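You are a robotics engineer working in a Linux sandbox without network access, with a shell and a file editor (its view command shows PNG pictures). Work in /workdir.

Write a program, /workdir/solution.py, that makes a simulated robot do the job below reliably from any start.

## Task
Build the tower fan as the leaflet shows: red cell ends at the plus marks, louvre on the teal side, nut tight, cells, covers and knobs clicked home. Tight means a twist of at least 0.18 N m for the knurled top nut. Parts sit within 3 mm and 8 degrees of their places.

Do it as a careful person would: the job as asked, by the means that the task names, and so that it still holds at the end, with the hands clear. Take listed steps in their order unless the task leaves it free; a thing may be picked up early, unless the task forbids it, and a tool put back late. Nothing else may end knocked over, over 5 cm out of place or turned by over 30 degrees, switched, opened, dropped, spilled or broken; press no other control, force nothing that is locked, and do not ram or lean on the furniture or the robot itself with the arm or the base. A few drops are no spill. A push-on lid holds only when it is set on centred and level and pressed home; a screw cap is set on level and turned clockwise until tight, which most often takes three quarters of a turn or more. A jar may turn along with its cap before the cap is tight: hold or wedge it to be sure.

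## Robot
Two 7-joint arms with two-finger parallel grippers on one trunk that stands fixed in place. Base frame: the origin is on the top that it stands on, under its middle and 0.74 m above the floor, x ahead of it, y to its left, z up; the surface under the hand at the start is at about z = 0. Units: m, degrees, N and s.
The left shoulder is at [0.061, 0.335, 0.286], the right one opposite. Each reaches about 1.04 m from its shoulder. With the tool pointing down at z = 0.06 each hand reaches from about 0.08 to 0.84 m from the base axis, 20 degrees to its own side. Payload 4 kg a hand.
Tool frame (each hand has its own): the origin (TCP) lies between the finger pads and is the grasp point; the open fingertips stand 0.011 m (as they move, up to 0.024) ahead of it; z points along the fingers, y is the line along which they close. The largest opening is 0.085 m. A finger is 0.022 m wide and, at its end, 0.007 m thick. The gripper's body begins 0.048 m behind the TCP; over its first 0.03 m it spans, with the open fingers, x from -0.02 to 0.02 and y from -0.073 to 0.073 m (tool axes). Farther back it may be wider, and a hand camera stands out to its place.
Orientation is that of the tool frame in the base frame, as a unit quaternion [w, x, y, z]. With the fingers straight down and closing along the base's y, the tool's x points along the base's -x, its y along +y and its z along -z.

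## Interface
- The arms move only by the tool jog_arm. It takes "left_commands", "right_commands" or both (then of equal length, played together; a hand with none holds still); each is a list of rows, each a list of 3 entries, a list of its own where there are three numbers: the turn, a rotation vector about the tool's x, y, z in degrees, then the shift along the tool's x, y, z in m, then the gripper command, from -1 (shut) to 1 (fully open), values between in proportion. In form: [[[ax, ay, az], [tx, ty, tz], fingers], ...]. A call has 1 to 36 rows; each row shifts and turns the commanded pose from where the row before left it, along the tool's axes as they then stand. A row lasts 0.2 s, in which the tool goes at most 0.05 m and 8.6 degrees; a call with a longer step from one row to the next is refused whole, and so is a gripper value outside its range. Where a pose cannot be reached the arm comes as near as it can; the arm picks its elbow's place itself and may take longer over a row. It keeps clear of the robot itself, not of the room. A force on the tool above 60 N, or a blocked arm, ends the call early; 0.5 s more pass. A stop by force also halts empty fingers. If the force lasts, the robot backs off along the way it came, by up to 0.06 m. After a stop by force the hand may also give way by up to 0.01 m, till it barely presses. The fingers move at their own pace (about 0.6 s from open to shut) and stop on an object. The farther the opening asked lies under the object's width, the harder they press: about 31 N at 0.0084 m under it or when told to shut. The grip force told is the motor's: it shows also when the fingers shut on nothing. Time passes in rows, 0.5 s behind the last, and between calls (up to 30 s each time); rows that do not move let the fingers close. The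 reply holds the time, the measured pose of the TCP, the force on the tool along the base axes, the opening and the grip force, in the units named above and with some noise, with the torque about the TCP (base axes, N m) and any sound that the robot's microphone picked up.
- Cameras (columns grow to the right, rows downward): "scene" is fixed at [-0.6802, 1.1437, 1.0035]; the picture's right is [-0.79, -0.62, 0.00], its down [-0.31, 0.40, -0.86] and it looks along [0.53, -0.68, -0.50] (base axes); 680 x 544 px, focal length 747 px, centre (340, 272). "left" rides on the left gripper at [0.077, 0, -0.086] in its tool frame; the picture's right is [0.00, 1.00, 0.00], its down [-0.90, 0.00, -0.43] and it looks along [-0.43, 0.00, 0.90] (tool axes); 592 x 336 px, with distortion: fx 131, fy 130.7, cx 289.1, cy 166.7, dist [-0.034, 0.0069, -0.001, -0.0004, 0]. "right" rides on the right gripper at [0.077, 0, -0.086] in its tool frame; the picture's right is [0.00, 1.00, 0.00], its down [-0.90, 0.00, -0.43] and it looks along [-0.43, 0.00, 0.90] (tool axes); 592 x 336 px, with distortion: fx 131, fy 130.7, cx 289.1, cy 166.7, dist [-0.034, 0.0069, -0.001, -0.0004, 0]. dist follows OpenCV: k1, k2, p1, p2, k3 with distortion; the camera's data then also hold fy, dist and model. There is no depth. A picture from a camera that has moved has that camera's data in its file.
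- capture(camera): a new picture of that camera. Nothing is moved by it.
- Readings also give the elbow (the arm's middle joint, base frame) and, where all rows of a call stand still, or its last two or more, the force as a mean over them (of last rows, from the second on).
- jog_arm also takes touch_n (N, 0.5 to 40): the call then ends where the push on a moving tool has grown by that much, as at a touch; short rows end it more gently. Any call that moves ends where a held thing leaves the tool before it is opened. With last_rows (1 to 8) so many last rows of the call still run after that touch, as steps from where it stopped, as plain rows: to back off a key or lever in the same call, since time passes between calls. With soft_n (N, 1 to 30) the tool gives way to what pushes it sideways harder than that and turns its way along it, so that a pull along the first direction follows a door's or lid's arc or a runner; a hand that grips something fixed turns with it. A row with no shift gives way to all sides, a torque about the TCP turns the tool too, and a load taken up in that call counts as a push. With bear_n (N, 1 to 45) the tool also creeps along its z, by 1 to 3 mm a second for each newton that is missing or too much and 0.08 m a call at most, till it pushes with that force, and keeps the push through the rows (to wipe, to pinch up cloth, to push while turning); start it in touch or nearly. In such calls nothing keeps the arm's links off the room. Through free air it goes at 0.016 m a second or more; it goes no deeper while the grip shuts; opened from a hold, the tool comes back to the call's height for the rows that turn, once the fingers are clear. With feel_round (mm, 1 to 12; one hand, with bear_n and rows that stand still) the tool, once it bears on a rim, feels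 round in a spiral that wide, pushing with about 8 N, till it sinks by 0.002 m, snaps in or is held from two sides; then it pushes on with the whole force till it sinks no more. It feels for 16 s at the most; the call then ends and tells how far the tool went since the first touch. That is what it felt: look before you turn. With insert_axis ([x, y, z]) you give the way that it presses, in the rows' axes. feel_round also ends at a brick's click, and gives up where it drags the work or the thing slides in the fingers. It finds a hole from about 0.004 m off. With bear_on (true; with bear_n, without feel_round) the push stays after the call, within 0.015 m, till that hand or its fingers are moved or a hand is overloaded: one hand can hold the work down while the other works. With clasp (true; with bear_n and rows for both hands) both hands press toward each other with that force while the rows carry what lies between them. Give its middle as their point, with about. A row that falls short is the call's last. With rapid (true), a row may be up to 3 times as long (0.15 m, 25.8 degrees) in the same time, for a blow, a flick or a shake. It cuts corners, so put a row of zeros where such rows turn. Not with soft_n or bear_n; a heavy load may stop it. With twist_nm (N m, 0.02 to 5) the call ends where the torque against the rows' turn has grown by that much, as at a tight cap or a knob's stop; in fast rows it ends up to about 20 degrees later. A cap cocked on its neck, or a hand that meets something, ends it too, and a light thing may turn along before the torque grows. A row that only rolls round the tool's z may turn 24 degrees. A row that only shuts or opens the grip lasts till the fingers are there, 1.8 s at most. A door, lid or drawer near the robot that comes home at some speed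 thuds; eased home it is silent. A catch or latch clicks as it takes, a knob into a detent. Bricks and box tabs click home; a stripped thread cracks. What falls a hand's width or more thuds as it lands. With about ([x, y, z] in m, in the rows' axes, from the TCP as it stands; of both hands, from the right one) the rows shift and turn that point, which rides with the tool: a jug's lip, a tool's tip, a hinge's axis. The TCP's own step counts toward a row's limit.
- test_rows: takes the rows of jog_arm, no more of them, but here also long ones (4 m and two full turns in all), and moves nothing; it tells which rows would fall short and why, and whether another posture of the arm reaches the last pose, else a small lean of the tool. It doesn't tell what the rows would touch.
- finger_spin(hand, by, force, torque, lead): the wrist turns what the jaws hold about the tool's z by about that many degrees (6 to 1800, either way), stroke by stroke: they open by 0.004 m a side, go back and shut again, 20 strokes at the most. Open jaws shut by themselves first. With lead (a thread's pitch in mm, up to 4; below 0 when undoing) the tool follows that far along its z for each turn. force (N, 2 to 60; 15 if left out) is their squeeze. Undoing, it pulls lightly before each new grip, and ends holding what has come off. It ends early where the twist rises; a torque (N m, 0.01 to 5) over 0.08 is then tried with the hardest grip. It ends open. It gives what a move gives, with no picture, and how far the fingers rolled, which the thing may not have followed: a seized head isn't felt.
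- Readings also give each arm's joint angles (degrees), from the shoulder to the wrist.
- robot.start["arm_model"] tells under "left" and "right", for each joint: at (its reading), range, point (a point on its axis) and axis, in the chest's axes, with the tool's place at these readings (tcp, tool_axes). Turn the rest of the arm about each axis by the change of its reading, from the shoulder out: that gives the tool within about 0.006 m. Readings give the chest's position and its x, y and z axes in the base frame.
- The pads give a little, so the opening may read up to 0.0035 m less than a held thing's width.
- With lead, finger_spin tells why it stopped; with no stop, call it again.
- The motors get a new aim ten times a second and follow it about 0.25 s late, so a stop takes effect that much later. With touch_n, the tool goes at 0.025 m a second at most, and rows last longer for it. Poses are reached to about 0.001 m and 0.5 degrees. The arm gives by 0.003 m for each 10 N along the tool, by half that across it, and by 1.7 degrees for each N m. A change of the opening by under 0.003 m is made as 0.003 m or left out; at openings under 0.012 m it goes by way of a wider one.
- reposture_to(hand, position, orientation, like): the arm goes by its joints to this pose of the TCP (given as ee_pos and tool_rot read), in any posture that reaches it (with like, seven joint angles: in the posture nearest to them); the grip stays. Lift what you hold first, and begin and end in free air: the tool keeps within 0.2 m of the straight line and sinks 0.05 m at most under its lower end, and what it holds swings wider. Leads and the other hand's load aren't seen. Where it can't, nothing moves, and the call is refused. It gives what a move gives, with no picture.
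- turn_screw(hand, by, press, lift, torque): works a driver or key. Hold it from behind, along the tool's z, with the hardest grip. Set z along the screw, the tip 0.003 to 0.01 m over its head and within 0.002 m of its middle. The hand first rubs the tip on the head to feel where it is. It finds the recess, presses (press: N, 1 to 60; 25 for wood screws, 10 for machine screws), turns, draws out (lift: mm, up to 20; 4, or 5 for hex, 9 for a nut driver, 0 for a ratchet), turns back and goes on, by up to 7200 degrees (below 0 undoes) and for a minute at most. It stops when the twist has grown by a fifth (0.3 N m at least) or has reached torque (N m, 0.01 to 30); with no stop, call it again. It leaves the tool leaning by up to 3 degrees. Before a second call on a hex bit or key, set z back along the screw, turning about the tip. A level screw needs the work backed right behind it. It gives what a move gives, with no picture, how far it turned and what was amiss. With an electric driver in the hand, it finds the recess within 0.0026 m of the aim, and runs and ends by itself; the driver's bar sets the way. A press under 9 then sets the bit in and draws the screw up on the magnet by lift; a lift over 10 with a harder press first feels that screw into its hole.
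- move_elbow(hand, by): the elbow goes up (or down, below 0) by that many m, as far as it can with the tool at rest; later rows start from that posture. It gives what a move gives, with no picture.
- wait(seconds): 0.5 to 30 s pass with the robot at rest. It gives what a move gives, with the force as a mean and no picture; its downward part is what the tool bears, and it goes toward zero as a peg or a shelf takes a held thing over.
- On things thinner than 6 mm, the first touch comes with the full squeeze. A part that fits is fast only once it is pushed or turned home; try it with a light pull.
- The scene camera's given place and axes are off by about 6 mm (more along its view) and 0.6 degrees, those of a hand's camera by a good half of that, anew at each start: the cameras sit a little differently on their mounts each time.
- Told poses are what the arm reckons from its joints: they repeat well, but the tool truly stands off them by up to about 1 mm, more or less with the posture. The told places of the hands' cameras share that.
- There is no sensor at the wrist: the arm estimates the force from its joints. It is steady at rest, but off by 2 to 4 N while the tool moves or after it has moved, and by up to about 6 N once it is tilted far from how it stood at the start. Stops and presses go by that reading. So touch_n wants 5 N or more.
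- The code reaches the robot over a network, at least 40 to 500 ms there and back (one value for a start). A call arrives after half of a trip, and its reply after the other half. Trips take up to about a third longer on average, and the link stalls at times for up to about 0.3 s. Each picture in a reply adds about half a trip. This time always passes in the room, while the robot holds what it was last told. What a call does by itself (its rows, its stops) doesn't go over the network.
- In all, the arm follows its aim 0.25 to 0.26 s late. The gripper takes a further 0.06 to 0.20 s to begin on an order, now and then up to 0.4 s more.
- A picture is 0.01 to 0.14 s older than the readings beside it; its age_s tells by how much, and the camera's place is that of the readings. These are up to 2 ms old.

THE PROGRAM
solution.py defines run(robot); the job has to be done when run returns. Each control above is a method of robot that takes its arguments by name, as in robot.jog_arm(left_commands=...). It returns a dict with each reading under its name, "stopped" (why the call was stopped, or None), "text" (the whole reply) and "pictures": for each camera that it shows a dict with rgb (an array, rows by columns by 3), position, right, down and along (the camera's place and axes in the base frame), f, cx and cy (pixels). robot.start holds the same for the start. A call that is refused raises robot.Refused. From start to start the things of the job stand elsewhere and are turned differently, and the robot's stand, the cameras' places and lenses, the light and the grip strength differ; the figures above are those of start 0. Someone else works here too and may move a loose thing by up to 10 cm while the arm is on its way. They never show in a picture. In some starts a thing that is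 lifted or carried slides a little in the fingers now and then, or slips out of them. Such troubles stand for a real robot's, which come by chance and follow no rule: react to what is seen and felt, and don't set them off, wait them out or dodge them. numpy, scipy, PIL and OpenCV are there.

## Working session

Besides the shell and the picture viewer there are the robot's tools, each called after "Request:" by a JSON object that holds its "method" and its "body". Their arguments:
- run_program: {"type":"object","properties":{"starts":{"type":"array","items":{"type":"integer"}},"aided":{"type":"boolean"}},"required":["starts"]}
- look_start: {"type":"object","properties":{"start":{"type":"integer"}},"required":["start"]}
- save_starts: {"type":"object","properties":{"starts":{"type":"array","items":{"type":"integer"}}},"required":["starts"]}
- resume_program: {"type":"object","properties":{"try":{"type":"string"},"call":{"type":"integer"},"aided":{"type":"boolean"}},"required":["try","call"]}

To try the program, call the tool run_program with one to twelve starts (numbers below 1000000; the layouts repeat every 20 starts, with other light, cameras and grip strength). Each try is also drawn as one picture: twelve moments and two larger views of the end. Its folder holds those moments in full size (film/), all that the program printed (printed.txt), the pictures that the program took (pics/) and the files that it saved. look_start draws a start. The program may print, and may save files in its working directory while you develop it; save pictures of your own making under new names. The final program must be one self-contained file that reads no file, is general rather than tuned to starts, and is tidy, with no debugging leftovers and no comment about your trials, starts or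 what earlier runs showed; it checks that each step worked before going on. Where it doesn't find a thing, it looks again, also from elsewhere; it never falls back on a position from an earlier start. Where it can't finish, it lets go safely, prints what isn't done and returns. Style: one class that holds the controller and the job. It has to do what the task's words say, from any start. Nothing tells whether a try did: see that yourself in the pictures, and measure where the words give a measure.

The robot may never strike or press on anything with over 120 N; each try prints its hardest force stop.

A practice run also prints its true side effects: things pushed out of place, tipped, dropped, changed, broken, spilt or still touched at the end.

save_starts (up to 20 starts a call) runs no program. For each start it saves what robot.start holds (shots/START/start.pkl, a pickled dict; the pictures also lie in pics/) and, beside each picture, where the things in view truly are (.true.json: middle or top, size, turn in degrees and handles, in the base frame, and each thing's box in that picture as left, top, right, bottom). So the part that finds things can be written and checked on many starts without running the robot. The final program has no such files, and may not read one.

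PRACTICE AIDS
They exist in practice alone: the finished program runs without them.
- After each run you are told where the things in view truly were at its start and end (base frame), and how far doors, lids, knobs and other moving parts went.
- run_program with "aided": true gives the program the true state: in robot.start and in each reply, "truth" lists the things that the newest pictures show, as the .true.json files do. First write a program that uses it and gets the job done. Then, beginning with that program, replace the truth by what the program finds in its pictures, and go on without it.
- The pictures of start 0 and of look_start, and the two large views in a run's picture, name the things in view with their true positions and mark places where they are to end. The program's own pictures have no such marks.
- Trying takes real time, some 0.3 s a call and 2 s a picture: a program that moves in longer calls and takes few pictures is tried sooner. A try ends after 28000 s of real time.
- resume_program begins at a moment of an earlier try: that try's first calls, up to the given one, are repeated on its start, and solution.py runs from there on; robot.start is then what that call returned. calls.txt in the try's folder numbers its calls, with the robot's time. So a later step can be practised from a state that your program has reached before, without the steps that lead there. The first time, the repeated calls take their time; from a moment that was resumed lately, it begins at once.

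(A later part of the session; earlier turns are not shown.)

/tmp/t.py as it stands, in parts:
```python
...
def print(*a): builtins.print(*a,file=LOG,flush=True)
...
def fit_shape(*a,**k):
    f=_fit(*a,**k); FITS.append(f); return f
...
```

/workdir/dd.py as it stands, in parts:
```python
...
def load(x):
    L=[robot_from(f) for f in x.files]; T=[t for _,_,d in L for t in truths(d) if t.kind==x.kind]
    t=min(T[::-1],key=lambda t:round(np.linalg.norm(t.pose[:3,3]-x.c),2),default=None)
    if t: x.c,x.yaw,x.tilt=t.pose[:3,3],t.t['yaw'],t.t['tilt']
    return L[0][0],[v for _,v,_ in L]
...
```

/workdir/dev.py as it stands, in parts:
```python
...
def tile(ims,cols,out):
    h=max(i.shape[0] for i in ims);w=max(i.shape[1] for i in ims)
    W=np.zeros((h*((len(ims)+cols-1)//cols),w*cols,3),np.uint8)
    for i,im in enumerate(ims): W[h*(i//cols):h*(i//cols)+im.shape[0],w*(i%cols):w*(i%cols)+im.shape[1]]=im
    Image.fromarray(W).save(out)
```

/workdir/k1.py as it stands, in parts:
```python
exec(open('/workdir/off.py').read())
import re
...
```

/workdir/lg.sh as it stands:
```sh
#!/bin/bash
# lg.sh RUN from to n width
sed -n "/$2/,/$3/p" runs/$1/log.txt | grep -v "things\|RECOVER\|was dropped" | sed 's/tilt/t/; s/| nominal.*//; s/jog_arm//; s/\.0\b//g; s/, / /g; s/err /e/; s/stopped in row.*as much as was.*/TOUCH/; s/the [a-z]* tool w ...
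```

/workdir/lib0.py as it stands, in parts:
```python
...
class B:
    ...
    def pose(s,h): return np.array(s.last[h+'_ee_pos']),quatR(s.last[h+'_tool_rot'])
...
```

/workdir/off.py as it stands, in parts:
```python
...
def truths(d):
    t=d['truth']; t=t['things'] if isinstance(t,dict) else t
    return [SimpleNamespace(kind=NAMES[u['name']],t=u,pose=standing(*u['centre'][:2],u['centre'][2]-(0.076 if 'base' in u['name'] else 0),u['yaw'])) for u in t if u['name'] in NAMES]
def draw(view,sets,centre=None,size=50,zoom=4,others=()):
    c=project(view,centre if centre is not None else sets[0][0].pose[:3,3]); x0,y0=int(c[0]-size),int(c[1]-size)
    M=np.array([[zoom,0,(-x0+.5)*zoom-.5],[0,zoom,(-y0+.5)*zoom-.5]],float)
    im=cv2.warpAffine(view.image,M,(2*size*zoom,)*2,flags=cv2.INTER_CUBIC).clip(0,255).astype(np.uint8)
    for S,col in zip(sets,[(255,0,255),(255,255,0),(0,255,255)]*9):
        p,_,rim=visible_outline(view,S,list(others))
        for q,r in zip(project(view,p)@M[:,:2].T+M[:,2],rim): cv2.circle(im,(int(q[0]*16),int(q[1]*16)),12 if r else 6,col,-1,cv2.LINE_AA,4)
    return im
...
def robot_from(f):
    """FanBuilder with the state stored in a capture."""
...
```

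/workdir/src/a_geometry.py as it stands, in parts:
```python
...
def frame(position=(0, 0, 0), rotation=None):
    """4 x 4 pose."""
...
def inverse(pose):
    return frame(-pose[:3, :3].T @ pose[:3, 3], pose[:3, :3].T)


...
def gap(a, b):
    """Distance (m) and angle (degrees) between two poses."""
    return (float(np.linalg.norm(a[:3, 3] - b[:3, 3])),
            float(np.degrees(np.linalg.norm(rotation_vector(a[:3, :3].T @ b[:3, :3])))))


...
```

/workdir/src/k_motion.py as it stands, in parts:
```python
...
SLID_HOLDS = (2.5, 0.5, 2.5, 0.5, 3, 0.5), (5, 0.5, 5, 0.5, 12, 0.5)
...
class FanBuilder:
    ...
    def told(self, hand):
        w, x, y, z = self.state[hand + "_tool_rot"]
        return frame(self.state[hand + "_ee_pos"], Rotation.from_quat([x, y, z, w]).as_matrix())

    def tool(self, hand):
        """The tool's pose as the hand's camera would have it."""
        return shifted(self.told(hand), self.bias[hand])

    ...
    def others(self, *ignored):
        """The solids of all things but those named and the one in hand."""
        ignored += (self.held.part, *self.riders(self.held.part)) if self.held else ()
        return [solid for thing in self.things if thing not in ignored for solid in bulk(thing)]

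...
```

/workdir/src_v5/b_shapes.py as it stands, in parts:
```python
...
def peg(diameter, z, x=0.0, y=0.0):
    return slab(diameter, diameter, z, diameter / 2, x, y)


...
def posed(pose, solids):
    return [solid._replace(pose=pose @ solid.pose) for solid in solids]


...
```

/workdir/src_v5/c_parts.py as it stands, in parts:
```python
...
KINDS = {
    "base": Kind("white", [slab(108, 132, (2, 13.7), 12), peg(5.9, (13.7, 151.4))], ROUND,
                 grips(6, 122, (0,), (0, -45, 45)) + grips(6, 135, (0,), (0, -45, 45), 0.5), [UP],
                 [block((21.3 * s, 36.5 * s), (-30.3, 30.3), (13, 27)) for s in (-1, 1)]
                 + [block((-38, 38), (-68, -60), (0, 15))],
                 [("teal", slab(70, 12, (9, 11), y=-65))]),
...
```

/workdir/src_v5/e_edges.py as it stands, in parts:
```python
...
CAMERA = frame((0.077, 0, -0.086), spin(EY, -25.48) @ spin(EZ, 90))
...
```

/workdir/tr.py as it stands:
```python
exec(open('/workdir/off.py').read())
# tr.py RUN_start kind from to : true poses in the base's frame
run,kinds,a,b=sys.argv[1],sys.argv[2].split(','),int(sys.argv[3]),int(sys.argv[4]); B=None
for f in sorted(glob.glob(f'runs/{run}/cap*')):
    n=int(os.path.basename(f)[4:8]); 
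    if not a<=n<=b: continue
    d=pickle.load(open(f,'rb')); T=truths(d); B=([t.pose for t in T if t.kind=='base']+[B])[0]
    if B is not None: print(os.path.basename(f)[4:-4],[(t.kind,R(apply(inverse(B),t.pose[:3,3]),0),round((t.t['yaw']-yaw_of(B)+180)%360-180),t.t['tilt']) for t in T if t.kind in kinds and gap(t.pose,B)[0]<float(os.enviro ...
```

```bash
cd /workdir && export OMP_NUM_THREADS=1; ./lg.sh 019_start119 "== second knob" "zzz" 16 150;  ./lg.sh 019_start115 "== first knob" "zzz" 8 150; D=.2 python tr.py 019_start119 knob 670 700 | cut -c1-150
```

```text
== second knob call 658 clock 1453.8 cpu 79
  aim 662 knob [0.65] [0.63] moved [0.1 0.4 -0] e[1.7 -0.6 -0] yaw 0 t 0/0
  grasp right pitch -48 / -48 [103 -398 7] w 16 32 cost 2.6
  hold 672 [0.46 0.54 0.61] 28 moved [-4.2 0.1 5.6] [0 2 -0.1] e[-4.7 0.7 -0.9] yaw 0 t 1.8/4 
  tower 672 0.71 222 moved [1.5 -0 -0.1] e[1.6 -0.1 0.6] yaw -0.1 t 0/0
  hold 675 [0.47 0.56 0.52] 10 moved [0.3 -0.1 0.1] [0 0.1 -0] e[-3.8 0.9 -1.7] yaw 0 t 0.1/4 
  tower 675 0.65 282 moved [0.3 -0.2 0.4] e[1.9 -0.4 1] yaw 0 t 0/0
  home 147.5
  # 677   [244.2 -160.8 183.5] z 162.4 F [2.9 0.1 -0.3] Tz 0.29 w 0.0157 | 
  # 678  touch_n: 14 [243.4 -160.8 180.4] z 159.4 F [2.3 -0.9 0.2] Tz 0.31 w 0.0157 |  TOUCH
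  # 679  bear_n: 12 feel_round: 4 [233.1 -163.9 175] z 153.8 F [3.4 -0.7 5.5] Tz 0.19 w 0.0157 |  went: [-0.0105 -0.0037 -0.0043]
  # 680  touch_n: 14 [233.2 -163.6 174.9] z 153.8 F [2.8 -0.9 1.4] Tz 0.12 w 0.0157 |  TOUCH
  hold 681 [0.61 0.61] 8 moved [-2.1 -0 -1.1] [0 -0.2 -0] e[-5.3 0.9 0.3] yaw 0 t 0.3/23 
  # 682   [244.6 -161.3 184.4] z 165.9 F [1.9 0.1 1.8] Tz 0.26 w 0.0157 | 
  # 683  touch_n: 14 [245.1 -160.8 184.4] z 165.8 F [5.5 0.5 1.7] Tz 0.22 w 0.0157 |  TOUCH
  # 684  bear_n: 12 feel_round: 4 [234.2 -166.9 176.3] z 158 F [4 1.1 1] Tz 0.36 w 0.0157 |  went: [-0.0107 -0.0062 -0.0081] stopped in row 2 (right h
== first knob call 503 clock 1261.2 cpu 45
  aim 506 knob [0.71] [0.73] moved [-0 0.1 -0] e[1.3 -0.2 -0] yaw 0 t 0/0
  grasp right pitch -24 / -24 [260 -388 7] w 16 32 cost 2
first knob: the knob is not between the fingers
  INSPECT 591 knob [280 -312 10] sup 0.96 ([280 -313 7] e[0.9 -0.8 -0] yaw 0 t 0/0)
  aim 595 knob [0.66] [0.71] moved [0.6 0.4 -0] e[1.5 -0.4 -0] yaw 0 t 0/0
  grasp right pitch -24 / -24 [281 -312 7] w 16 32 cost 2
  hold 604 [0.61 0.64] 24 moved [-1.4 -0.1 -0.3] [0 -0 -0] e[0.9 -0.7 -0.8] yaw 0 t 0.2/2 
0672_put_knob [('knob', [-28.0, 0.0, 193.0], -28, 4), ('knob', [26.0, -1.0, 147.0], -31, 0)]
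0675_put_knob [('knob', [-21.0, -2.0, 164.0], -28, 4), ('knob', [26.0, -1.0, 147.0], -31, 0)]
0681_put_knob [('knob', [-28.0, -5.0, 156.0], -28, 23), ('knob', [25.0, -1.0, 147.0], -30, 0)]
0686_put_knob [('knob', [-22.0, -3.0, 157.0], -35, 25), ('knob', [26.0, -0.0, 147.0], -31, 0)]
0691_put_knob [('knob', [-23.0, 6.0, 157.0], -33, 26), ('knob', [26.0, 0.0, 147.0], -31, 0)]
0698_press_knob [('knob', [-19.0, 8.0, 147.0], -25, 0), ('knob', [26.0, 0.0, 147.0], -31, 0)]
```

```bash
cd /workdir && export OMP_NUM_THREADS=1 OPENBLAS_NUM_THREADS=1; cat > h2.py <<'E'
exec(open('/workdir/off.py').read())
out=[]
fs=sorted(glob.glob('runs/01[689]*/cap*put_*'))[int(sys.argv[1])::2]
for f in fs:
    s,v,d=robot_from(f)
    if not s.held or s.held.part.kind=='base': continue
    h=s.held; K=KINDS[h.part.kind]; tool=v.told@inverse(CAMERA); v=v._replace(solids=v.solids[len(K.solids):])
    T=[t for t in truths(d) if t.kind==h.part.kind and gap(t.pose,tool@h.in_hand)[0]<.02]
    if not T: continue
    t=min(T,key=lambda t:gap(t.pose,tool@h.in_hand)[0]); others=s.others()+posed(tool@h.in_hand,K.extras)
    F=[fit_shape([v],K.solids,tool@h.grasped,h.spread,others,tool)]+[fit_shape([v],K.solids,tool@h.grasped,sp,others,tool,3) for sp in SLID_HOLDS]
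    B=[t for t in truths(d) if t.kind=='base']; bias=(s.base.pose[:3,3]-B[0].pose[:3,3]) if B else np.zeros(3)
    out.append(dict(f=f,kind=h.part.kind,fits=[tuple(x) for x in F],truth=t.pose[:3,3],tilt=t.t['tilt'],bias=bias,nom=tool@h.grasped,tool=tool))
pickle.dump(out,open(f'/tmp/h2_{sys.argv[1]}.pk','wb'))
E
(python h2.py 0 & python h2.py 1; wait); cat > h3.py <<'E'
exec(open('/workdir/off.py').read())
O=pickle.load(open('/tmp/h2_0.pk','rb'))+pickle.load(open('/tmp/h2_1.pk','rb')); O.sort(key=lambda o:o['f']); print(len(O))
def err(o,p): return np.linalg.norm(p[:3,3]-o['truth']-o['bias']*(np.linalg.norm(o['bias'])<.004))*1000
for o in O:
    F=o['fits']; e=[err(o,x[0]) for x in F]; b=0
    for k,g in ((1,1),(2,.6)):
        if F[b][1]<g and F[k][1]>F[b][1]+.12: b=k
    if (b and abs(e[b]-e[0])>1) or e[b]>3: print(o['f'][5:8],o['f'][14:].replace('/cap','').split('_put')[0],o['kind'],'p',round(np.degrees(np.arcsin(o['tool'][2,0]))),'pick',b,' '.join(f'{x[1]:.2f}/{x[2]}:{q:.1f}' for x,q in zip(F,e)),'t',o['tilt'])
E
python h3.py
```

```text
1290
016 58_0137 cell p -31 pick 1 0.48/64:4.2 0.71/66:1.2 0.72/66:1.2 t 0
016 60_0152 cover p -36 pick 0 0.74/104:3.1 0.74/105:3.3 0.74/105:3.3 t 0
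016 60_0236 drum p -35 pick 0 0.69/64:3.2 0.71/61:4.2 0.71/62:4.2 t 0
016 60_0331 side p 36 pick 1 0.70/60:2.2 0.83/137:4.3 0.43/138:1.1 t 0
016 60_0334 side p 38 pick 0 0.68/60:3.9 0.71/70:7.1 0.86/137:7.5 t 2
016 61_0193 motor p -35 pick 0 0.76/60:3.3 0.80/59:4.7 0.80/60:5.1 t 0
016 61_0196 motor p -35 pick 0 0.81/60:3.7 0.83/58:4.9 0.84/58:5.1 t 0
016 61_0338 louvre p -12 pick 1 0.67/124:3.6 0.81/124:1.5 0.81/123:1.5 t 0
016 62_0427 plate p 12 pick 0 0.76/134:3.2 0.77/133:3.2 0.76/134:3.2 t 1
016 64_0194 motor p -35 pick 0 0.78/58:4.1 0.84/58:5.3 0.84/58:5.5 t 0
016 64_0497 knob p -24 pick 2 0.59/22:1.1 0.69/20:2.3 0.72/21:3.0 t 0
016 64_0500 knob p -24 pick 1 0.57/22:0.9 0.71/20:2.6 0.74/21:3.8 t 0
016 66_0455 side p 0 pick 2 0.52/120:1.5 0.53/122:1.5 0.65/123:7.2 t 0
016 66_0484 louvre p 12 pick 1 0.49/117:4.0 0.65/115:2.6 0.65/116:3.5 t 1
016 66_0487 louvre p 12 pick 0 0.68/116:3.2 0.69/118:4.6 0.69/119:4.8 t 1
016 66_0512 mesh p 12 pick 1 0.58/115:6.2 0.74/116:0.7 0.74/116:0.4 t 1
016 66_0600 knob p -24 pick 2 0.51/21:1.1 0.62/21:3.3 0.64/21:4.4 t 0
016 70_0259 motor p -35 pick 0 0.73/65:3.9 0.76/62:4.4 0.76/62:4.4 t 0
016 70_0262 motor p -35 pick 0 0.75/63:3.4 0.76/63:3.8 0.77/62:3.8 t 0
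016 70_0546 knob p -24 pick 0 0.78/21:5.4 0.79/21:6.0 0.79/21:5.4 t 0
016 71_0205 motor p -35 pick 0 0.77/67:4.6 0.81/67:4.9 0.81/66:5.0 t 0
016 71_0208 motor p -36 pick 0 0.76/67:3.2 0.78/67:3.5 0.78/67:3.6 t 1
016 74_0235 drum p -35 pick 0 0.71/70:3.3 0.73/64:4.0 0.73/64:4.0 t 0
016 76_0323 drum p -35 pick 0 0.64/71:3.7 0.70/70:4.2 0.70/70:4.3 t 1
016 76_0398 side p 0 pick 2 0.45/126:9.5 0.45/129:8.7 0.64/128:1.3 t 1
016 76_0405 side p -2 pick 2 0.47/127:9.7 0.47/127:9.1 0.63/127:1.8 t 2
018 101_0069 cell p -24 pick 0 0.68/72:4.2 0.68/70:4.4 0.68/70:4.4 t 1
018 101_0129 cover p -36 pick 0 0.64/107:3.5 0.64/107:3.5 0.66/105:3.5 t 0
018 101_0354 drum p -41 pick 0 0.56/60:3.6 0.61/62:5.9 0.53/73:4.7 t 0
018 101_0370 side p 12 pick 1 0.45/132:10.8 0.60/130:2.7 0.60/130:2.3 t 1
018 101_0981 nut p -1 pick 2 0.41/36:2.3 0.47/39:0.4 0.74/37:7.2 t 1
018 101_0987 nut p 4 pick 0 0.50/37:7.7 0.51/40:7.8 0.51/40:7.9 t 3
018 102_0413 drum p -34 pick 1 0.43/67:2.4 0.57/63:4.8 0.58/63:5.1 t 0
018 102_0543 drum p -35 pick 0 0.65/65:3.1 0.68/63:4.2 0.67/64:4.3 t 0
018 102_0726 side p 0 pick 2 0.56/126:5.6 0.62/132:1.8 0.69/129:3.8 t 1
018 102_0729 side p 2 pick 0 0.61/129:5.1 0.61/128:4.8 0.61/130:4.9 t 1
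018 102_0733 side p 2 pick 0 0.56/97:4.1 0.56/101:1.0 0.57/102:1.1 t 1
018 102_1544 plate p 12 pick 0 0.75/133:3.2 0.75/133:3.3 0.75/133:3.3 t 0
018 102_1889 nut p 0 pick 0 0.42/58:4.8 0.43/58:4.8 0.43/60:5.8 t 92
018 102_1892 nut p 0 pick 0 0.45/58:3.9 0.46/58:4.2 0.46/58:4.4 t 92
018 102_1898 nut p 0 pick 0 0.40/58:5.9 0.42/58:5.5 0.45/52:5.0 t 72
018 103_0127 cell p 24 pick 0 0.63/65:3.4 0.67/65:3.9 0.67/65:3.9 t 0
018 103_0130 cell p 24 pick 0 0.63/65:3.5 0.65/66:4.8 0.65/66:5.4 t 0
018 103_0589 drum p -35 pick 0 0.77/66:3.4 0.81/67:4.7 0.79/64:4.8 t 0
018 103_0612 drum p -35 pick 0 0.78/64:4.2 0.79/65:4.8 0.80/64:4.9 t 1
018 103_0615 drum p -34 pick 0 0.72/64:3.0 0.72/64:3.8 0.74/64:3.9 t 0
018 103_0746 side p 12 pick 0 0.46/136:10.9 0.49/136:11.6 0.46/129:14.2 t 5
018 103_0749 side p 7 pick 1 0.38/135:9.6 0.51/110:2.3 0.52/111:2.2 t 1
018 103_1309 plate p 0 pick 0 0.63/140:3.2 0.70/147:4.7 0.71/147:4.7 t 180
018 103_1318 plate p -1 pick 0 0.67/146:8.1 0.68/147:8.0 0.68/143:6.0 t 179
018 103_1323 plate p -2 pick 2 0.53/141:7.6 0.54/145:7.5 0.66/141:11.9 t 179
018 103_1328 plate p -2 pick 0 0.64/140:10.9 0.64/140:10.9 0.64/140:10.9 t 179
018 103_1333 plate p -2 pick 0 0.63/140:10.7 0.63/140:10.7 0.63/140:10.7 t 179
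018 103_1338 plate p -2 pick 0 0.61/141:10.7 0.61/141:10.6 0.61/141:10.6 t 179
018 103_1343 plate p -1 pick 0 0.62/141:10.3 0.62/141:10.3 0.62/141:10.3 t 180
018 103_1346 plate p -1 pick 0 0.64/141:7.2 0.64/141:7.2 0.64/141:7.2 t 179
018 103_1352 plate p -1 pick 0 0.64/142:6.7 0.65/142:6.6 0.65/142:6.6 t 180
018 103_1357 plate p -1 pick 0 0.64/142:6.7 0.65/142:6.6 0.65/142:6.6 t 180
018 103_1362 plate p -1 pick 0 0.59/139:6.2 0.64/145:6.8 0.64/145:6.8 t 180
018 103_1367 plate p 0 pick 0 0.58/142:11.6 0.64/145:9.0 0.64/145:9.0 t 180
018 103_1372 plate p -1 pick 0 0.57/138:12.2 0.62/142:9.2 0.62/142:9.2 t 178
018 103_1377 plate p -1 pick 0 0.53/140:8.5 0.60/144:9.0 0.62/151:5.1 t 179
018 103_1380 plate p -1 pick 0 0.57/138:5.8 0.64/145:6.3 0.66/150:3.3 t 178
018 103_1386 plate p -1 pick 0 0.66/147:7.7 0.67/147:7.6 0.67/147:7.6 t 180
018 103_1391 plate p -1 pick 0 0.65/145:7.4 0.65/144:7.4 0.65/144:7.4 t 179
018 103_1396 plate p -1 pick 0 0.64/145:7.8 0.65/145:7.7 0.65/145:7.7 t 180
018 103_1401 plate p 0 pick 0 0.64/145:12.2 0.65/145:12.1 0.62/148:8.0 t 178
018 103_1406 plate p -2 pick 0 0.62/142:13.8 0.61/147:11.0 0.61/147:11.0 t 178
018 103_1479 plate p 0 pick 0 0.70/136:4.9 0.71/135:5.0 0.71/135:5.0 t 180
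018 103_1482 plate p 0 pick 0 0.66/131:3.7 0.66/136:4.0 0.66/136:4.0 t 179
018 103_1488 plate p 0 pick 0 0.51/133:3.6 0.60/133:5.5 0.60/133:5.5 t 180
018 103_1516 plate p -2 pick 0 0.66/132:3.1 0.66/136:3.3 0.66/136:3.4 t 178
018 103_1519 plate p 0 pick 0 0.67/135:3.0 0.68/135:3.2 0.68/135:3.2 t 180
018 103_1525 plate p 0 pick 0 0.53/134:3.3 0.62/132:5.5 0.62/132:5.5 t 180
018 103_1530 plate p 0 pick 0 0.53/132:3.1 0.62/133:5.6 0.62/133:5.6 t 180
018 103_1535 plate p 1 pick 1 0.49/128:2.6 0.63/133:7.4 0.57/132:3.9 t 178
018 103_1541 plate p 2 pick 0 0.57/132:8.0 0.57/132:8.0 0.57/132:8.0 t 178
018 103_1544 plate p 2 pick 0 0.64/132:6.4 0.64/132:6.4 0.64/132:6.4 t 179
018 103_1550 plate p 3 pick 0 0.63/132:6.0 0.63/132:5.9 0.63/132:5.9 t 178
018 103_1555 plate p 2 pick 0 0.64/132:5.4 0.63/132:5.3 0.63/132:5.3 t 180
018 103_1560 plate p 3 pick 0 0.63/132:7.2 0.63/132:7.1 0.63/132:7.1 t 179
018 103_1565 plate p 2 pick 0 0.62/130:7.0 0.62/130:6.9 0.62/130:6.9 t 180
018 103_1570 plate p 2 pick 0 0.61/130:7.8 0.62/130:7.7 0.62/130:7.7 t 180
018 103_1639 plate p 0 pick 1 0.50/134:3.3 0.65/131:3.4 0.65/131:3.4 t 179
018 103_1653 plate p -4 pick 2 0.46/128:2.8 0.52/129:2.6 0.59/126:8.2 t 180
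018 103_1658 plate p -4 pick 0 0.63/128:8.1 0.63/128:8.2 0.63/128:8.2 t 179
018 103_1663 plate p -3 pick 0 0.60/128:8.5 0.60/128:8.5 0.60/128:8.5 t 180
018 103_1668 plate p -4 pick 0 0.61/127:8.4 0.60/126:8.4 0.60/126:8.4 t 179
018 103_1673 plate p -4 pick 0 0.54/125:9.0 0.55/124:9.0 0.55/124:9.0 t 179
018 103_1676 plate p -5 pick 0 0.57/129:8.9 0.57/128:8.9 0.57/128:8.9 t 178
018 103_1682 plate p -4 pick 0 0.59/125:8.7 0.60/125:8.7 0.60/125:8.7 t 180
018 103_1687 plate p -4 pick 0 0.60/126:9.0 0.60/126:9.0 0.60/126:9.0 t 180
018 103_1692 plate p -5 pick 0 0.57/125:8.9 0.57/125:8.9 0.57/126:8.9 t 178
018 103_1697 plate p -4 pick 0 0.58/126:8.6 0.58/126:8.6 0.59/126:8.6 t 180
018 103_1702 plate p -5 pick 0 0.57/128:8.7 0.57/128:8.7 0.57/129:8.7 t 178
018 103_1707 plate p -4 pick 0 0.58/125:8.2 0.58/125:8.2 0.58/125:8.2 t 178
018 103_1710 plate p -5 pick 0 0.61/128:9.0 0.61/127:9.0 0.61/127:9.0 t 178
018 103_1716 plate p -4 pick 0 0.59/125:8.6 0.60/129:8.6 0.60/129:8.6 t 180
018 103_1721 plate p -4 pick 0 0.58/129:8.1 0.58/129:8.0 0.58/129:8.0 t 180
018 103_1726 plate p -5 pick 0 0.54/126:8.0 0.55/126:7.9 0.55/126:7.9 t 179
018 103_1731 plate p -4 pick 0 0.56/125:8.2 0.57/128:8.1 0.57/128:8.1 t 180
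018 103_1736 plate p -5 pick 0 0.55/127:7.7 0.55/128:7.6 0.47/132:4.5 t 179
018 103_1821 plate p -1 pick 2 0.52/131:3.4 0.55/135:2.7 0.66/131:7.8 t 179
018 103_1826 plate p -2 pick 2 0.50/130:8.2 0.59/130:9.2 0.62/127:11.9 t 179
018 103_1831 plate p -2 pick 0 0.63/127:11.5 0.63/127:11.5 0.63/127:11.5 t 179
018 103_1836 plate p -2 pick 0 0.64/127:11.9 0.64/127:11.9 0.64/127:11.9 t 179
018 103_1841 plate p -2 pick 0 0.63/127:11.6 0.63/127:11.6 0.63/127:11.6 t 179
018 103_1846 plate p -4 pick 0 0.62/128:12.0 0.62/128:12.0 0.62/128:12.0 t 178
018 103_1849 plate p -4 pick 0 0.64/127:11.2 0.64/127:11.2 0.64/127:11.2 t 178
018 103_1855 plate p -5 pick 0 0.64/128:10.5 0.64/128:10.6 0.64/128:10.6 t 177
018 103_1860 plate p -4 pick 0 0.63/128:11.0 0.63/127:11.0 0.63/127:11.0 t 178
018 103_1865 plate p -3 pick 0 0.63/129:10.6 0.63/129:10.6 0.63/129:10.6 t 180
018 103_1870 plate p -5 pick 0 0.62/127:9.8 0.63/127:9.7 0.63/127:9.7 t 178
018 103_1875 plate p -3 pick 0 0.61/130:8.6 0.62/128:11.5 0.62/130:8.5 t 180
018 104_0167 cover p -35 pick 1 0.56/106:2.4 0.73/99:1.2 0.72/98:1.2 t 3
018 104_0573 side p 12 pick 1 0.55/124:6.6 0.70/123:2.8 0.71/121:2.8 t 1
018 105_0278 cover p 36 pick 0 0.77/77:3.2 0.77/78:3.3 0.77/77:3.3 t 0
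018 105_0334 drum p -35 pick 0 0.70/69:4.0 0.72/70:5.2 0.72/71:5.3 t 1
018 105_0341 drum p -35 pick 1 0.42/63:1.9 0.55/61:4.6 0.55/61:4.8 t 0
018 105_0362 drum p -35 pick 0 0.65/64:3.6 0.65/65:4.7 0.65/65:4.8 t 0
018 105_0527 louvre p -1 pick 1 0.47/50:1.0 0.60/127:6.1 0.47/129:11.7 t 0
018 105_0532 louvre p -6 pick 1 0.42/124:3.6 0.61/120:2.0 0.40/126:7.7 t 6
018 106_0402 drum p -34 pick 0 0.67/65:3.2 0.69/63:4.8 0.69/63:5.0 t 0
018 106_0440 side p 12 pick 1 0.46/127:9.4 0.62/128:2.5 0.62/127:2.4 t 1
018 106_0449 side p 12 pick 0 0.59/101:3.8 0.64/97:7.3 0.59/99:2.6 t 1
018 108_0319 motor p -35 pick 1 0.69/61:3.8 0.86/62:4.5 0.86/62:4.7 t 3
018 108_0322 motor p -38 pick 0 0.87/62:4.5 0.87/62:4.7 0.87/62:4.8 t 1
018 108_0328 motor p -39 pick 0 0.63/45:3.9 0.62/46:4.3 0.63/46:5.4 t 1
018 108_0555 drum p -35 pick 0 0.62/63:3.7 0.65/59:5.4 0.65/59:5.6 t 0
018 108_1422 mesh p -37 pick 0 0.72/65:3.2 0.73/62:1.5 0.73/63:1.7 t 1
018 109_0199 cell p -47 pick 1 0.64/85:4.1 0.82/108:6.8 0.75/87:5.7 t 4
018 109_0202 cell p -53 pick 0 0.82/106:3.1 0.83/106:3.1 0.82/106:3.0 t 8
018 109_0205 cell p -53 pick 0 0.84/106:3.2 0.84/108:3.5 0.85/108:3.5 t 7
018 109_0209 cell p -53 pick 0 0.78/106:4.7 0.78/106:3.9 0.78/106:3.9 t 9
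018 109_0212 cell p -53 pick 0 0.79/106:5.4 0.79/106:5.2 0.79/106:5.2 t 13
018 109_0293 cell p -36 pick 1 0.45/67:7.2 0.57/69:8.3 0.57/69:8.2 t 13
018 109_0296 cell p -29 pick 0 0.59/68:8.3 0.60/68:8.6 0.59/69:8.7 t 6
018 109_0299 cell p -29 pick 0 0.56/70:8.0 0.57/69:7.3 0.57/70:7.2 t 5
018 109_0303 cell p -29 pick 0 0.56/71:7.8 0.58/69:6.5 0.57/70:6.1 t 5
018 109_0306 cell p -29 pick 0 0.58/69:8.0 0.58/71:7.7 0.59/70:7.7 t 6
018 109_0309 cell p -29 pick 0 0.56/71:8.1 0.57/69:7.4 0.56/69:7.2 t 6
018 109_0312 cell p -29 pick 0 0.57/71:8.4 0.58/70:7.7 0.58/69:7.6 t 5
018 109_0315 cell p -29 pick 0 0.59/71:7.9 0.59/71:7.3 0.59/71:7.5 t 5
018 109_0320 cell p -29 pick 0 0.59/68:8.0 0.59/69:7.9 0.59/69:7.9 t 6
018 109_0323 cell p -28 pick 0 0.56/71:8.2 0.57/70:7.7 0.57/70:7.4 t 5
018 109_0327 cell p -29 pick 0 0.54/71:7.4 0.55/70:6.8 0.55/70:6.6 t 5
018 109_0330 cell p -29 pick 0 0.58/68:8.0 0.58/70:7.7 0.58/70:7.6 t 5
018 109_0333 cell p -29 pick 0 0.56/70:7.6 0.57/69:6.9 0.56/69:6.7 t 5
018 109_0336 cell p -29 pick 0 0.55/68:7.9 0.57/70:7.7 0.57/70:7.6 t 6
018 109_0339 cell p -29 pick 0 0.55/68:8.2 0.56/71:8.0 0.56/71:7.9 t 5
018 109_0344 cell p -29 pick 0 0.60/68:8.0 0.61/70:7.8 0.61/70:7.7 t 5
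018 109_0347 cell p -28 pick 0 0.38/57:13.4 0.49/58:11.8 0.47/62:15.1 t 15
018 109_0351 cell p -28 pick 1 0.33/56:11.7 0.47/58:10.1 0.38/56:19.7 t 14
018 109_0446 cell p -48 pick 0 0.75/93:3.5 0.76/102:4.4 0.75/106:3.6 t 2
018 109_0544 cell p 48 pick 0 0.72/65:3.1 0.77/64:1.8 0.73/68:2.3 t 1
018 109_0990 drum p -35 pick 0 0.68/64:4.7 0.75/61:6.9 0.75/61:7.1 t 0
018 109_1045 drum p -35 pick 1 0.43/61:0.8 0.58/60:5.9 0.59/60:6.6 t 0
019 110_0269 drum p -34 pick 0 0.72/62:3.8 0.76/61:5.4 0.76/61:5.6 t 0
019 110_0286 side p 0 pick 0 0.59/126:3.1 0.58/128:3.2 0.59/128:3.2 t 0
019 110_0547 knob p 24 pick 2 0.41/20:0.8 0.49/16:2.5 0.62/15:4.1 t 1
019 111_0239 drum p -35 pick 1 0.53/65:0.3 0.67/62:6.4 0.67/62:6.7 t 0
019 111_0261 drum p -35 pick 0 0.67/62:3.7 0.68/60:5.2 0.68/60:5.4 t 1
019 111_0377 louvre p 12 pick 0 0.60/114:5.2 0.53/114:5.8 0.61/118:5.9 t 0
019 112_0139 cover p -36 pick 0 0.74/99:3.0 0.74/99:3.0 0.74/99:3.0 t 0
019 113_0205 motor p -35 pick 0 0.71/64:3.4 0.78/61:4.9 0.79/61:5.2 t 0
019 113_0208 motor p -36 pick 0 0.69/64:3.2 0.76/65:5.0 0.78/60:5.3 t 1
019 113_0236 drum p -35 pick 1 0.33/62:1.0 0.47/66:6.8 0.29/81:12.5 t 1
019 113_0260 drum p -35 pick 1 0.43/68:1.0 0.57/63:6.5 0.56/56:5.9 t 0
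019 114_0174 cover p -30 pick 0 0.68/108:3.2 0.69/104:3.8 0.69/104:3.9 t 0
019 114_0212 motor p -35 pick 0 0.80/62:3.2 0.86/60:4.3 0.86/60:4.6 t 0
019 115_0209 motor p -35 pick 0 0.53/61:4.9 0.63/63:7.7 0.62/64:8.2 t 0
019 115_0257 drum p -35 pick 0 0.70/70:3.3 0.72/69:3.8 0.73/69:3.8 t 0
019 115_0477 nut p 0 pick 2 0.33/42:1.1 0.37/44:1.9 0.56/42:6.6 t 0
019 115_0611 knob p -24 pick 1 0.29/10:1.5 0.58/5:7.4 0.62/6:7.2 t 2
019 116_0310 motor p -35 pick 0 0.66/62:4.0 0.74/64:5.9 0.75/64:6.2 t 0
019 116_0313 motor p -35 pick 0 0.69/61:3.1 0.78/63:4.9 0.78/63:5.3 t 0
019 116_0366 drum p -35 pick 0 0.57/65:3.5 0.59/64:5.3 0.57/66:5.5 t 1
019 116_0403 side p 0 pick 1 0.49/131:8.2 0.62/133:3.5 0.60/133:3.3 t 1
019 117_0138 cover p -28 pick 1 0.55/113:2.5 0.72/111:1.2 0.72/111:1.2 t 5
019 117_0292 motor p -35 pick 1 0.63/61:2.0 0.84/61:0.8 0.84/61:0.9 t 3
019 117_0316 drum p -35 pick 0 0.73/71:3.7 0.74/71:3.6 0.73/71:3.6 t 1
019 117_0340 drum p -35 pick 0 0.70/74:3.2 0.72/71:4.0 0.72/71:4.1 t 0
019 117_0369 drum p 2 pick 1 0.37/62:3.2 0.50/63:3.7 0.50/63:3.7 t 1
019 117_0448 louvre p 0 pick 2 0.59/122:5.8 0.68/125:2.5 0.72/122:2.0 t 1
019 118_0208 motor p -35 pick 0 0.71/63:4.1 0.76/64:4.9 0.77/63:5.1 t 0
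019 118_0211 motor p -35 pick 0 0.74/63:3.0 0.76/66:3.9 0.77/65:4.0 t 0
019 118_0279 drum p -35 pick 0 0.64/60:3.3 0.69/62:5.0 0.69/62:5.2 t 0
019 118_0295 side p -36 pick 0 0.68/139:3.5 0.68/146:3.9 0.68/146:4.1 t 0
019 118_0416 mesh p -12 pick 0 0.79/123:3.3 0.81/119:3.4 0.81/119:3.4 t 0
019 119_0070 cell p 24 pick 0 0.59/62:3.8 0.70/61:1.3 0.71/64:1.3 t 1
019 119_0343 drum p -35 pick 0 0.75/68:3.5 0.76/68:3.9 0.76/68:3.9 t 1
019 119_0672 knob p -48 pick 2 0.46/28:1.7 0.54/27:1.6 0.61/25:5.1 t 4
019 119_0675 knob p -50 pick 0 0.47/10:6.0 0.56/11:4.7 0.52/12:2.0 t 4
019 119_0681 knob p -50 pick 0 0.61/8:5.4 0.61/8:4.8 0.60/8:4.3 t 23
019 119_0686 knob p -51 pick 0 0.42/12:5.7 0.46/11:5.4 0.51/17:9.3 t 25
019 119_0691 knob p -52 pick 0 0.59/8:6.6 0.69/8:6.1 0.69/8:5.8 t 26
```

```bash
cd /workdir && export OMP_NUM_THREADS=1 OPENBLAS_NUM_THREADS=1; cat > h4.py <<'E'
exec(open('/workdir/off.py').read())
O=pickle.load(open('/tmp/h2_0.pk','rb'))+pickle.load(open('/tmp/h2_1.pk','rb')); O.sort(key=lambda o:o['f'])
def data(kind,n,cond=lambda o:True):
    X=[o for o in O if o['kind']==kind and o['tilt']<2 and np.linalg.norm(o['nom'][:3,3]-o['truth']-o['bias'])<.003 and '018' not in o['f'][:9] and cond(o)]
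    out=[]
    for o in X[::max(1,len(X)//n)]:
        s,v,d=robot_from(o['f']); K=KINDS[kind]; out.append((o,s,v._replace(solids=v.solids[len(K.solids):])))
    return out
def trial(D,solids,spread=SLID_HOLDS[0] if 'SLID_HOLDS' in globals() else (2.5,.5,2.5,.5,3,.5)):
    r=[]
    for o,s,v in D:
        f=fit_shape([v],solids,o['nom'],spread,s.others(),o['tool'],3); e=f.pose[:3,3]-o['truth']-o['bias']
        r.append((f.support,np.linalg.norm(e)*1000,*(e@v.pose[:3,:3]*1000)))
    r=np.array(r); return 'sup %.2f err %.1f max %.1f cam %s'%(r[:,0].mean(),r[:,1].mean(),r[:,1].max(),r[:,2:].mean(0).round(1))
if __name__=='__main__':
  ims=[]
  for kind in ('motor','drum','knob'):
    D=data(kind,4)[:4]
    for o,s,v in D: ims.append(cv2.resize(draw(v,[posed(frame(o['truth']+o['bias'],o['nom'][:3,:3]),KINDS[kind].solids)],size=20 if kind=='knob' else 40,zoom=8 if kind=='knob' else 4),(320,320)))
  tile(ims,4,'v/a.png')
E
python h4.py
```

```text
(no output)
```

View /workdir/v/a.png

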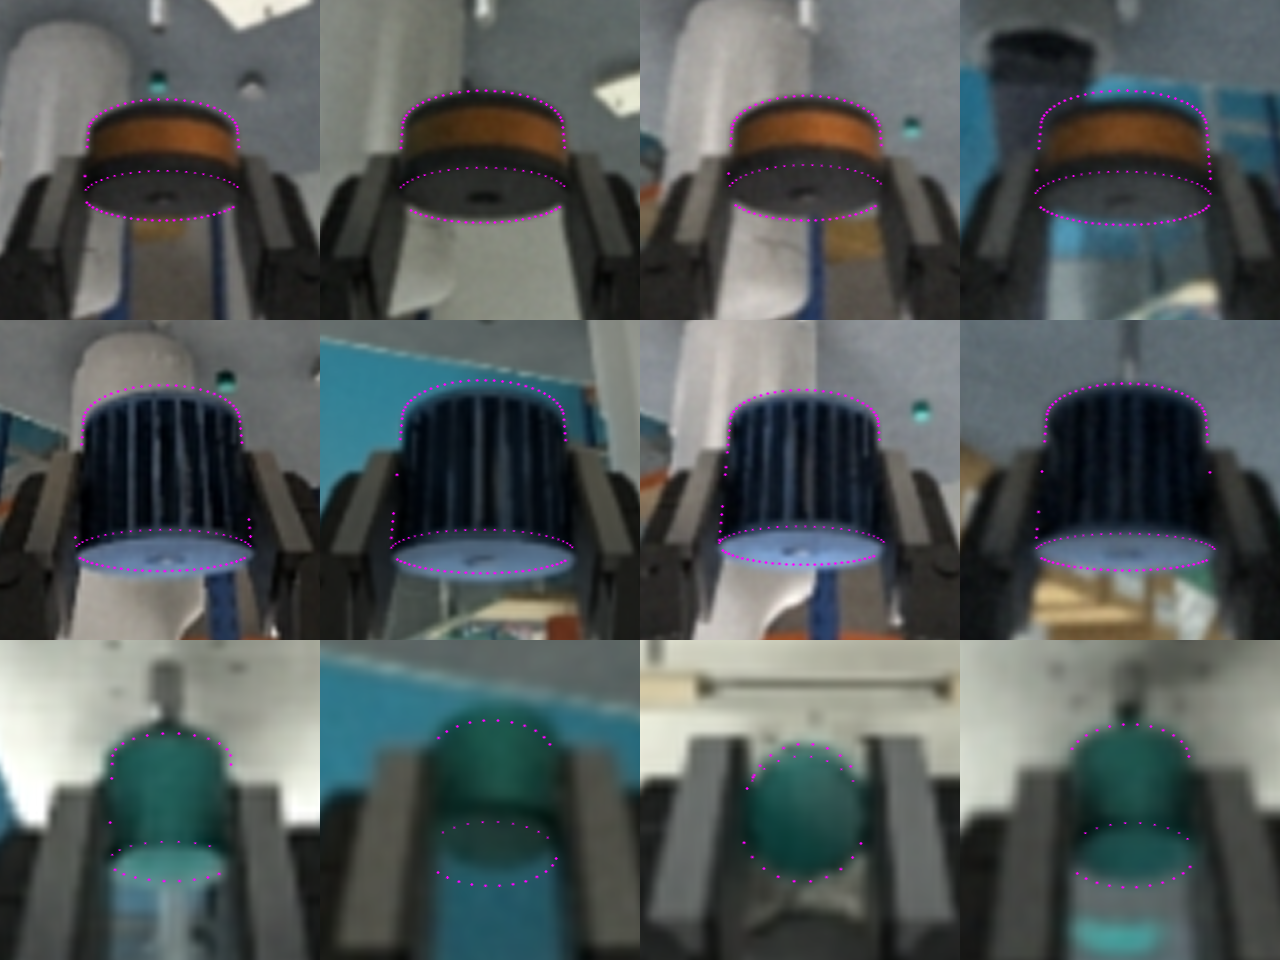

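```bash
cd /workdir && export OMP_NUM_THREADS=1 OPENBLAS_NUM_THREADS=1; cat > h5.py <<'E'
__name__='x'; exec(open('/workdir/h4.py').read())
for kind,ds,hs in dict(a=[('motor',(40,39,38.3,37.5),(9,8.5)),('knob',(15.3,14.7,14.1),(7,6.6))],b=[('drum',(39,38.3,37.5),(16,15.5,15))])[sys.argv[1]]:
    D=data(kind,36)
    for d in ds:
        for h in hs: print(kind,len(D),d,h,trial(D,[peg(d,(-h,h))]),flush=True)
E
(python h5.py a > /tmp/a & python h5.py b > /tmp/b; wait); cat /tmp/a /tmp/b
```

```text
motor 48 40 9 sup 0.76 err 3.7 max 7.7 cam [0.3 1.3 3.3]
motor 48 40 8.5 sup 0.75 err 2.2 max 4.5 cam [0.3 1.1 1.2]
motor 48 39 9 sup 0.71 err 2.4 max 6.0 cam [0.3 1.  1.7]
motor 48 39 8.5 sup 0.71 err 1.9 max 3.6 cam [ 0.3  0.8 -0.6]
motor 48 38.3 9 sup 0.67 err 1.9 max 4.8 cam [0.3 0.8 0.7]
motor 48 38.3 8.5 sup 0.68 err 2.6 max 4.8 cam [ 0.3  0.6 -1.9]
motor 48 37.5 9 sup 0.63 err 1.8 max 3.6 cam [ 0.3  0.6 -0.5]
motor 48 37.5 8.5 sup 0.65 err 3.6 max 6.3 cam [ 0.3  0.4 -3.3]
knob 39 15.3 7 sup 0.68 err 2.0 max 3.3 cam [ 0.1 -0.1  1.5]
knob 39 15.3 6.6 sup 0.68 err 1.8 max 5.1 cam [ 0.1 -0.4 -0.1]
knob 39 14.7 7 sup 0.66 err 1.4 max 3.0 cam [ 0.1 -0.3  0.2]
knob 39 14.7 6.6 sup 0.66 err 2.4 max 5.7 cam [ 0.1 -0.6 -1.5]
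knob 39 14.1 7 sup 0.63 err 1.6 max 3.9 cam [ 0.1 -0.5 -1. ]
knob 39 14.1 6.6 sup 0.61 err 3.4 max 6.8 cam [ 0.1 -0.8 -2.8]
drum 37 39 16 sup 0.70 err 2.3 max 5.7 cam [0.1 1.4 1.4]
drum 37 39 15.5 sup 0.69 err 2.1 max 3.6 cam [0.2 1.4 0.1]
drum 37 39 15 sup 0.66 err 2.4 max 4.2 cam [ 0.2  1.3 -1.6]
drum 37 38.3 16 sup 0.68 err 1.9 max 4.9 cam [0.1 1.  0. ]
drum 37 38.3 15.5 sup 0.67 err 2.2 max 3.9 cam [ 0.1  1.1 -1.1]
drum 37 38.3 15 sup 0.65 err 3.0 max 4.9 cam [ 0.2  1.  -2.6]
drum 37 37.5 16 sup 0.64 err 2.3 max 4.8 cam [ 0.   0.7 -1.2]
drum 37 37.5 15.5 sup 0.64 err 2.9 max 5.7 cam [ 0.1  0.7 -2.4]
drum 37 37.5 15 sup 0.63 err 4.1 max 6.6 cam [ 0.2  0.6 -3.9]
```

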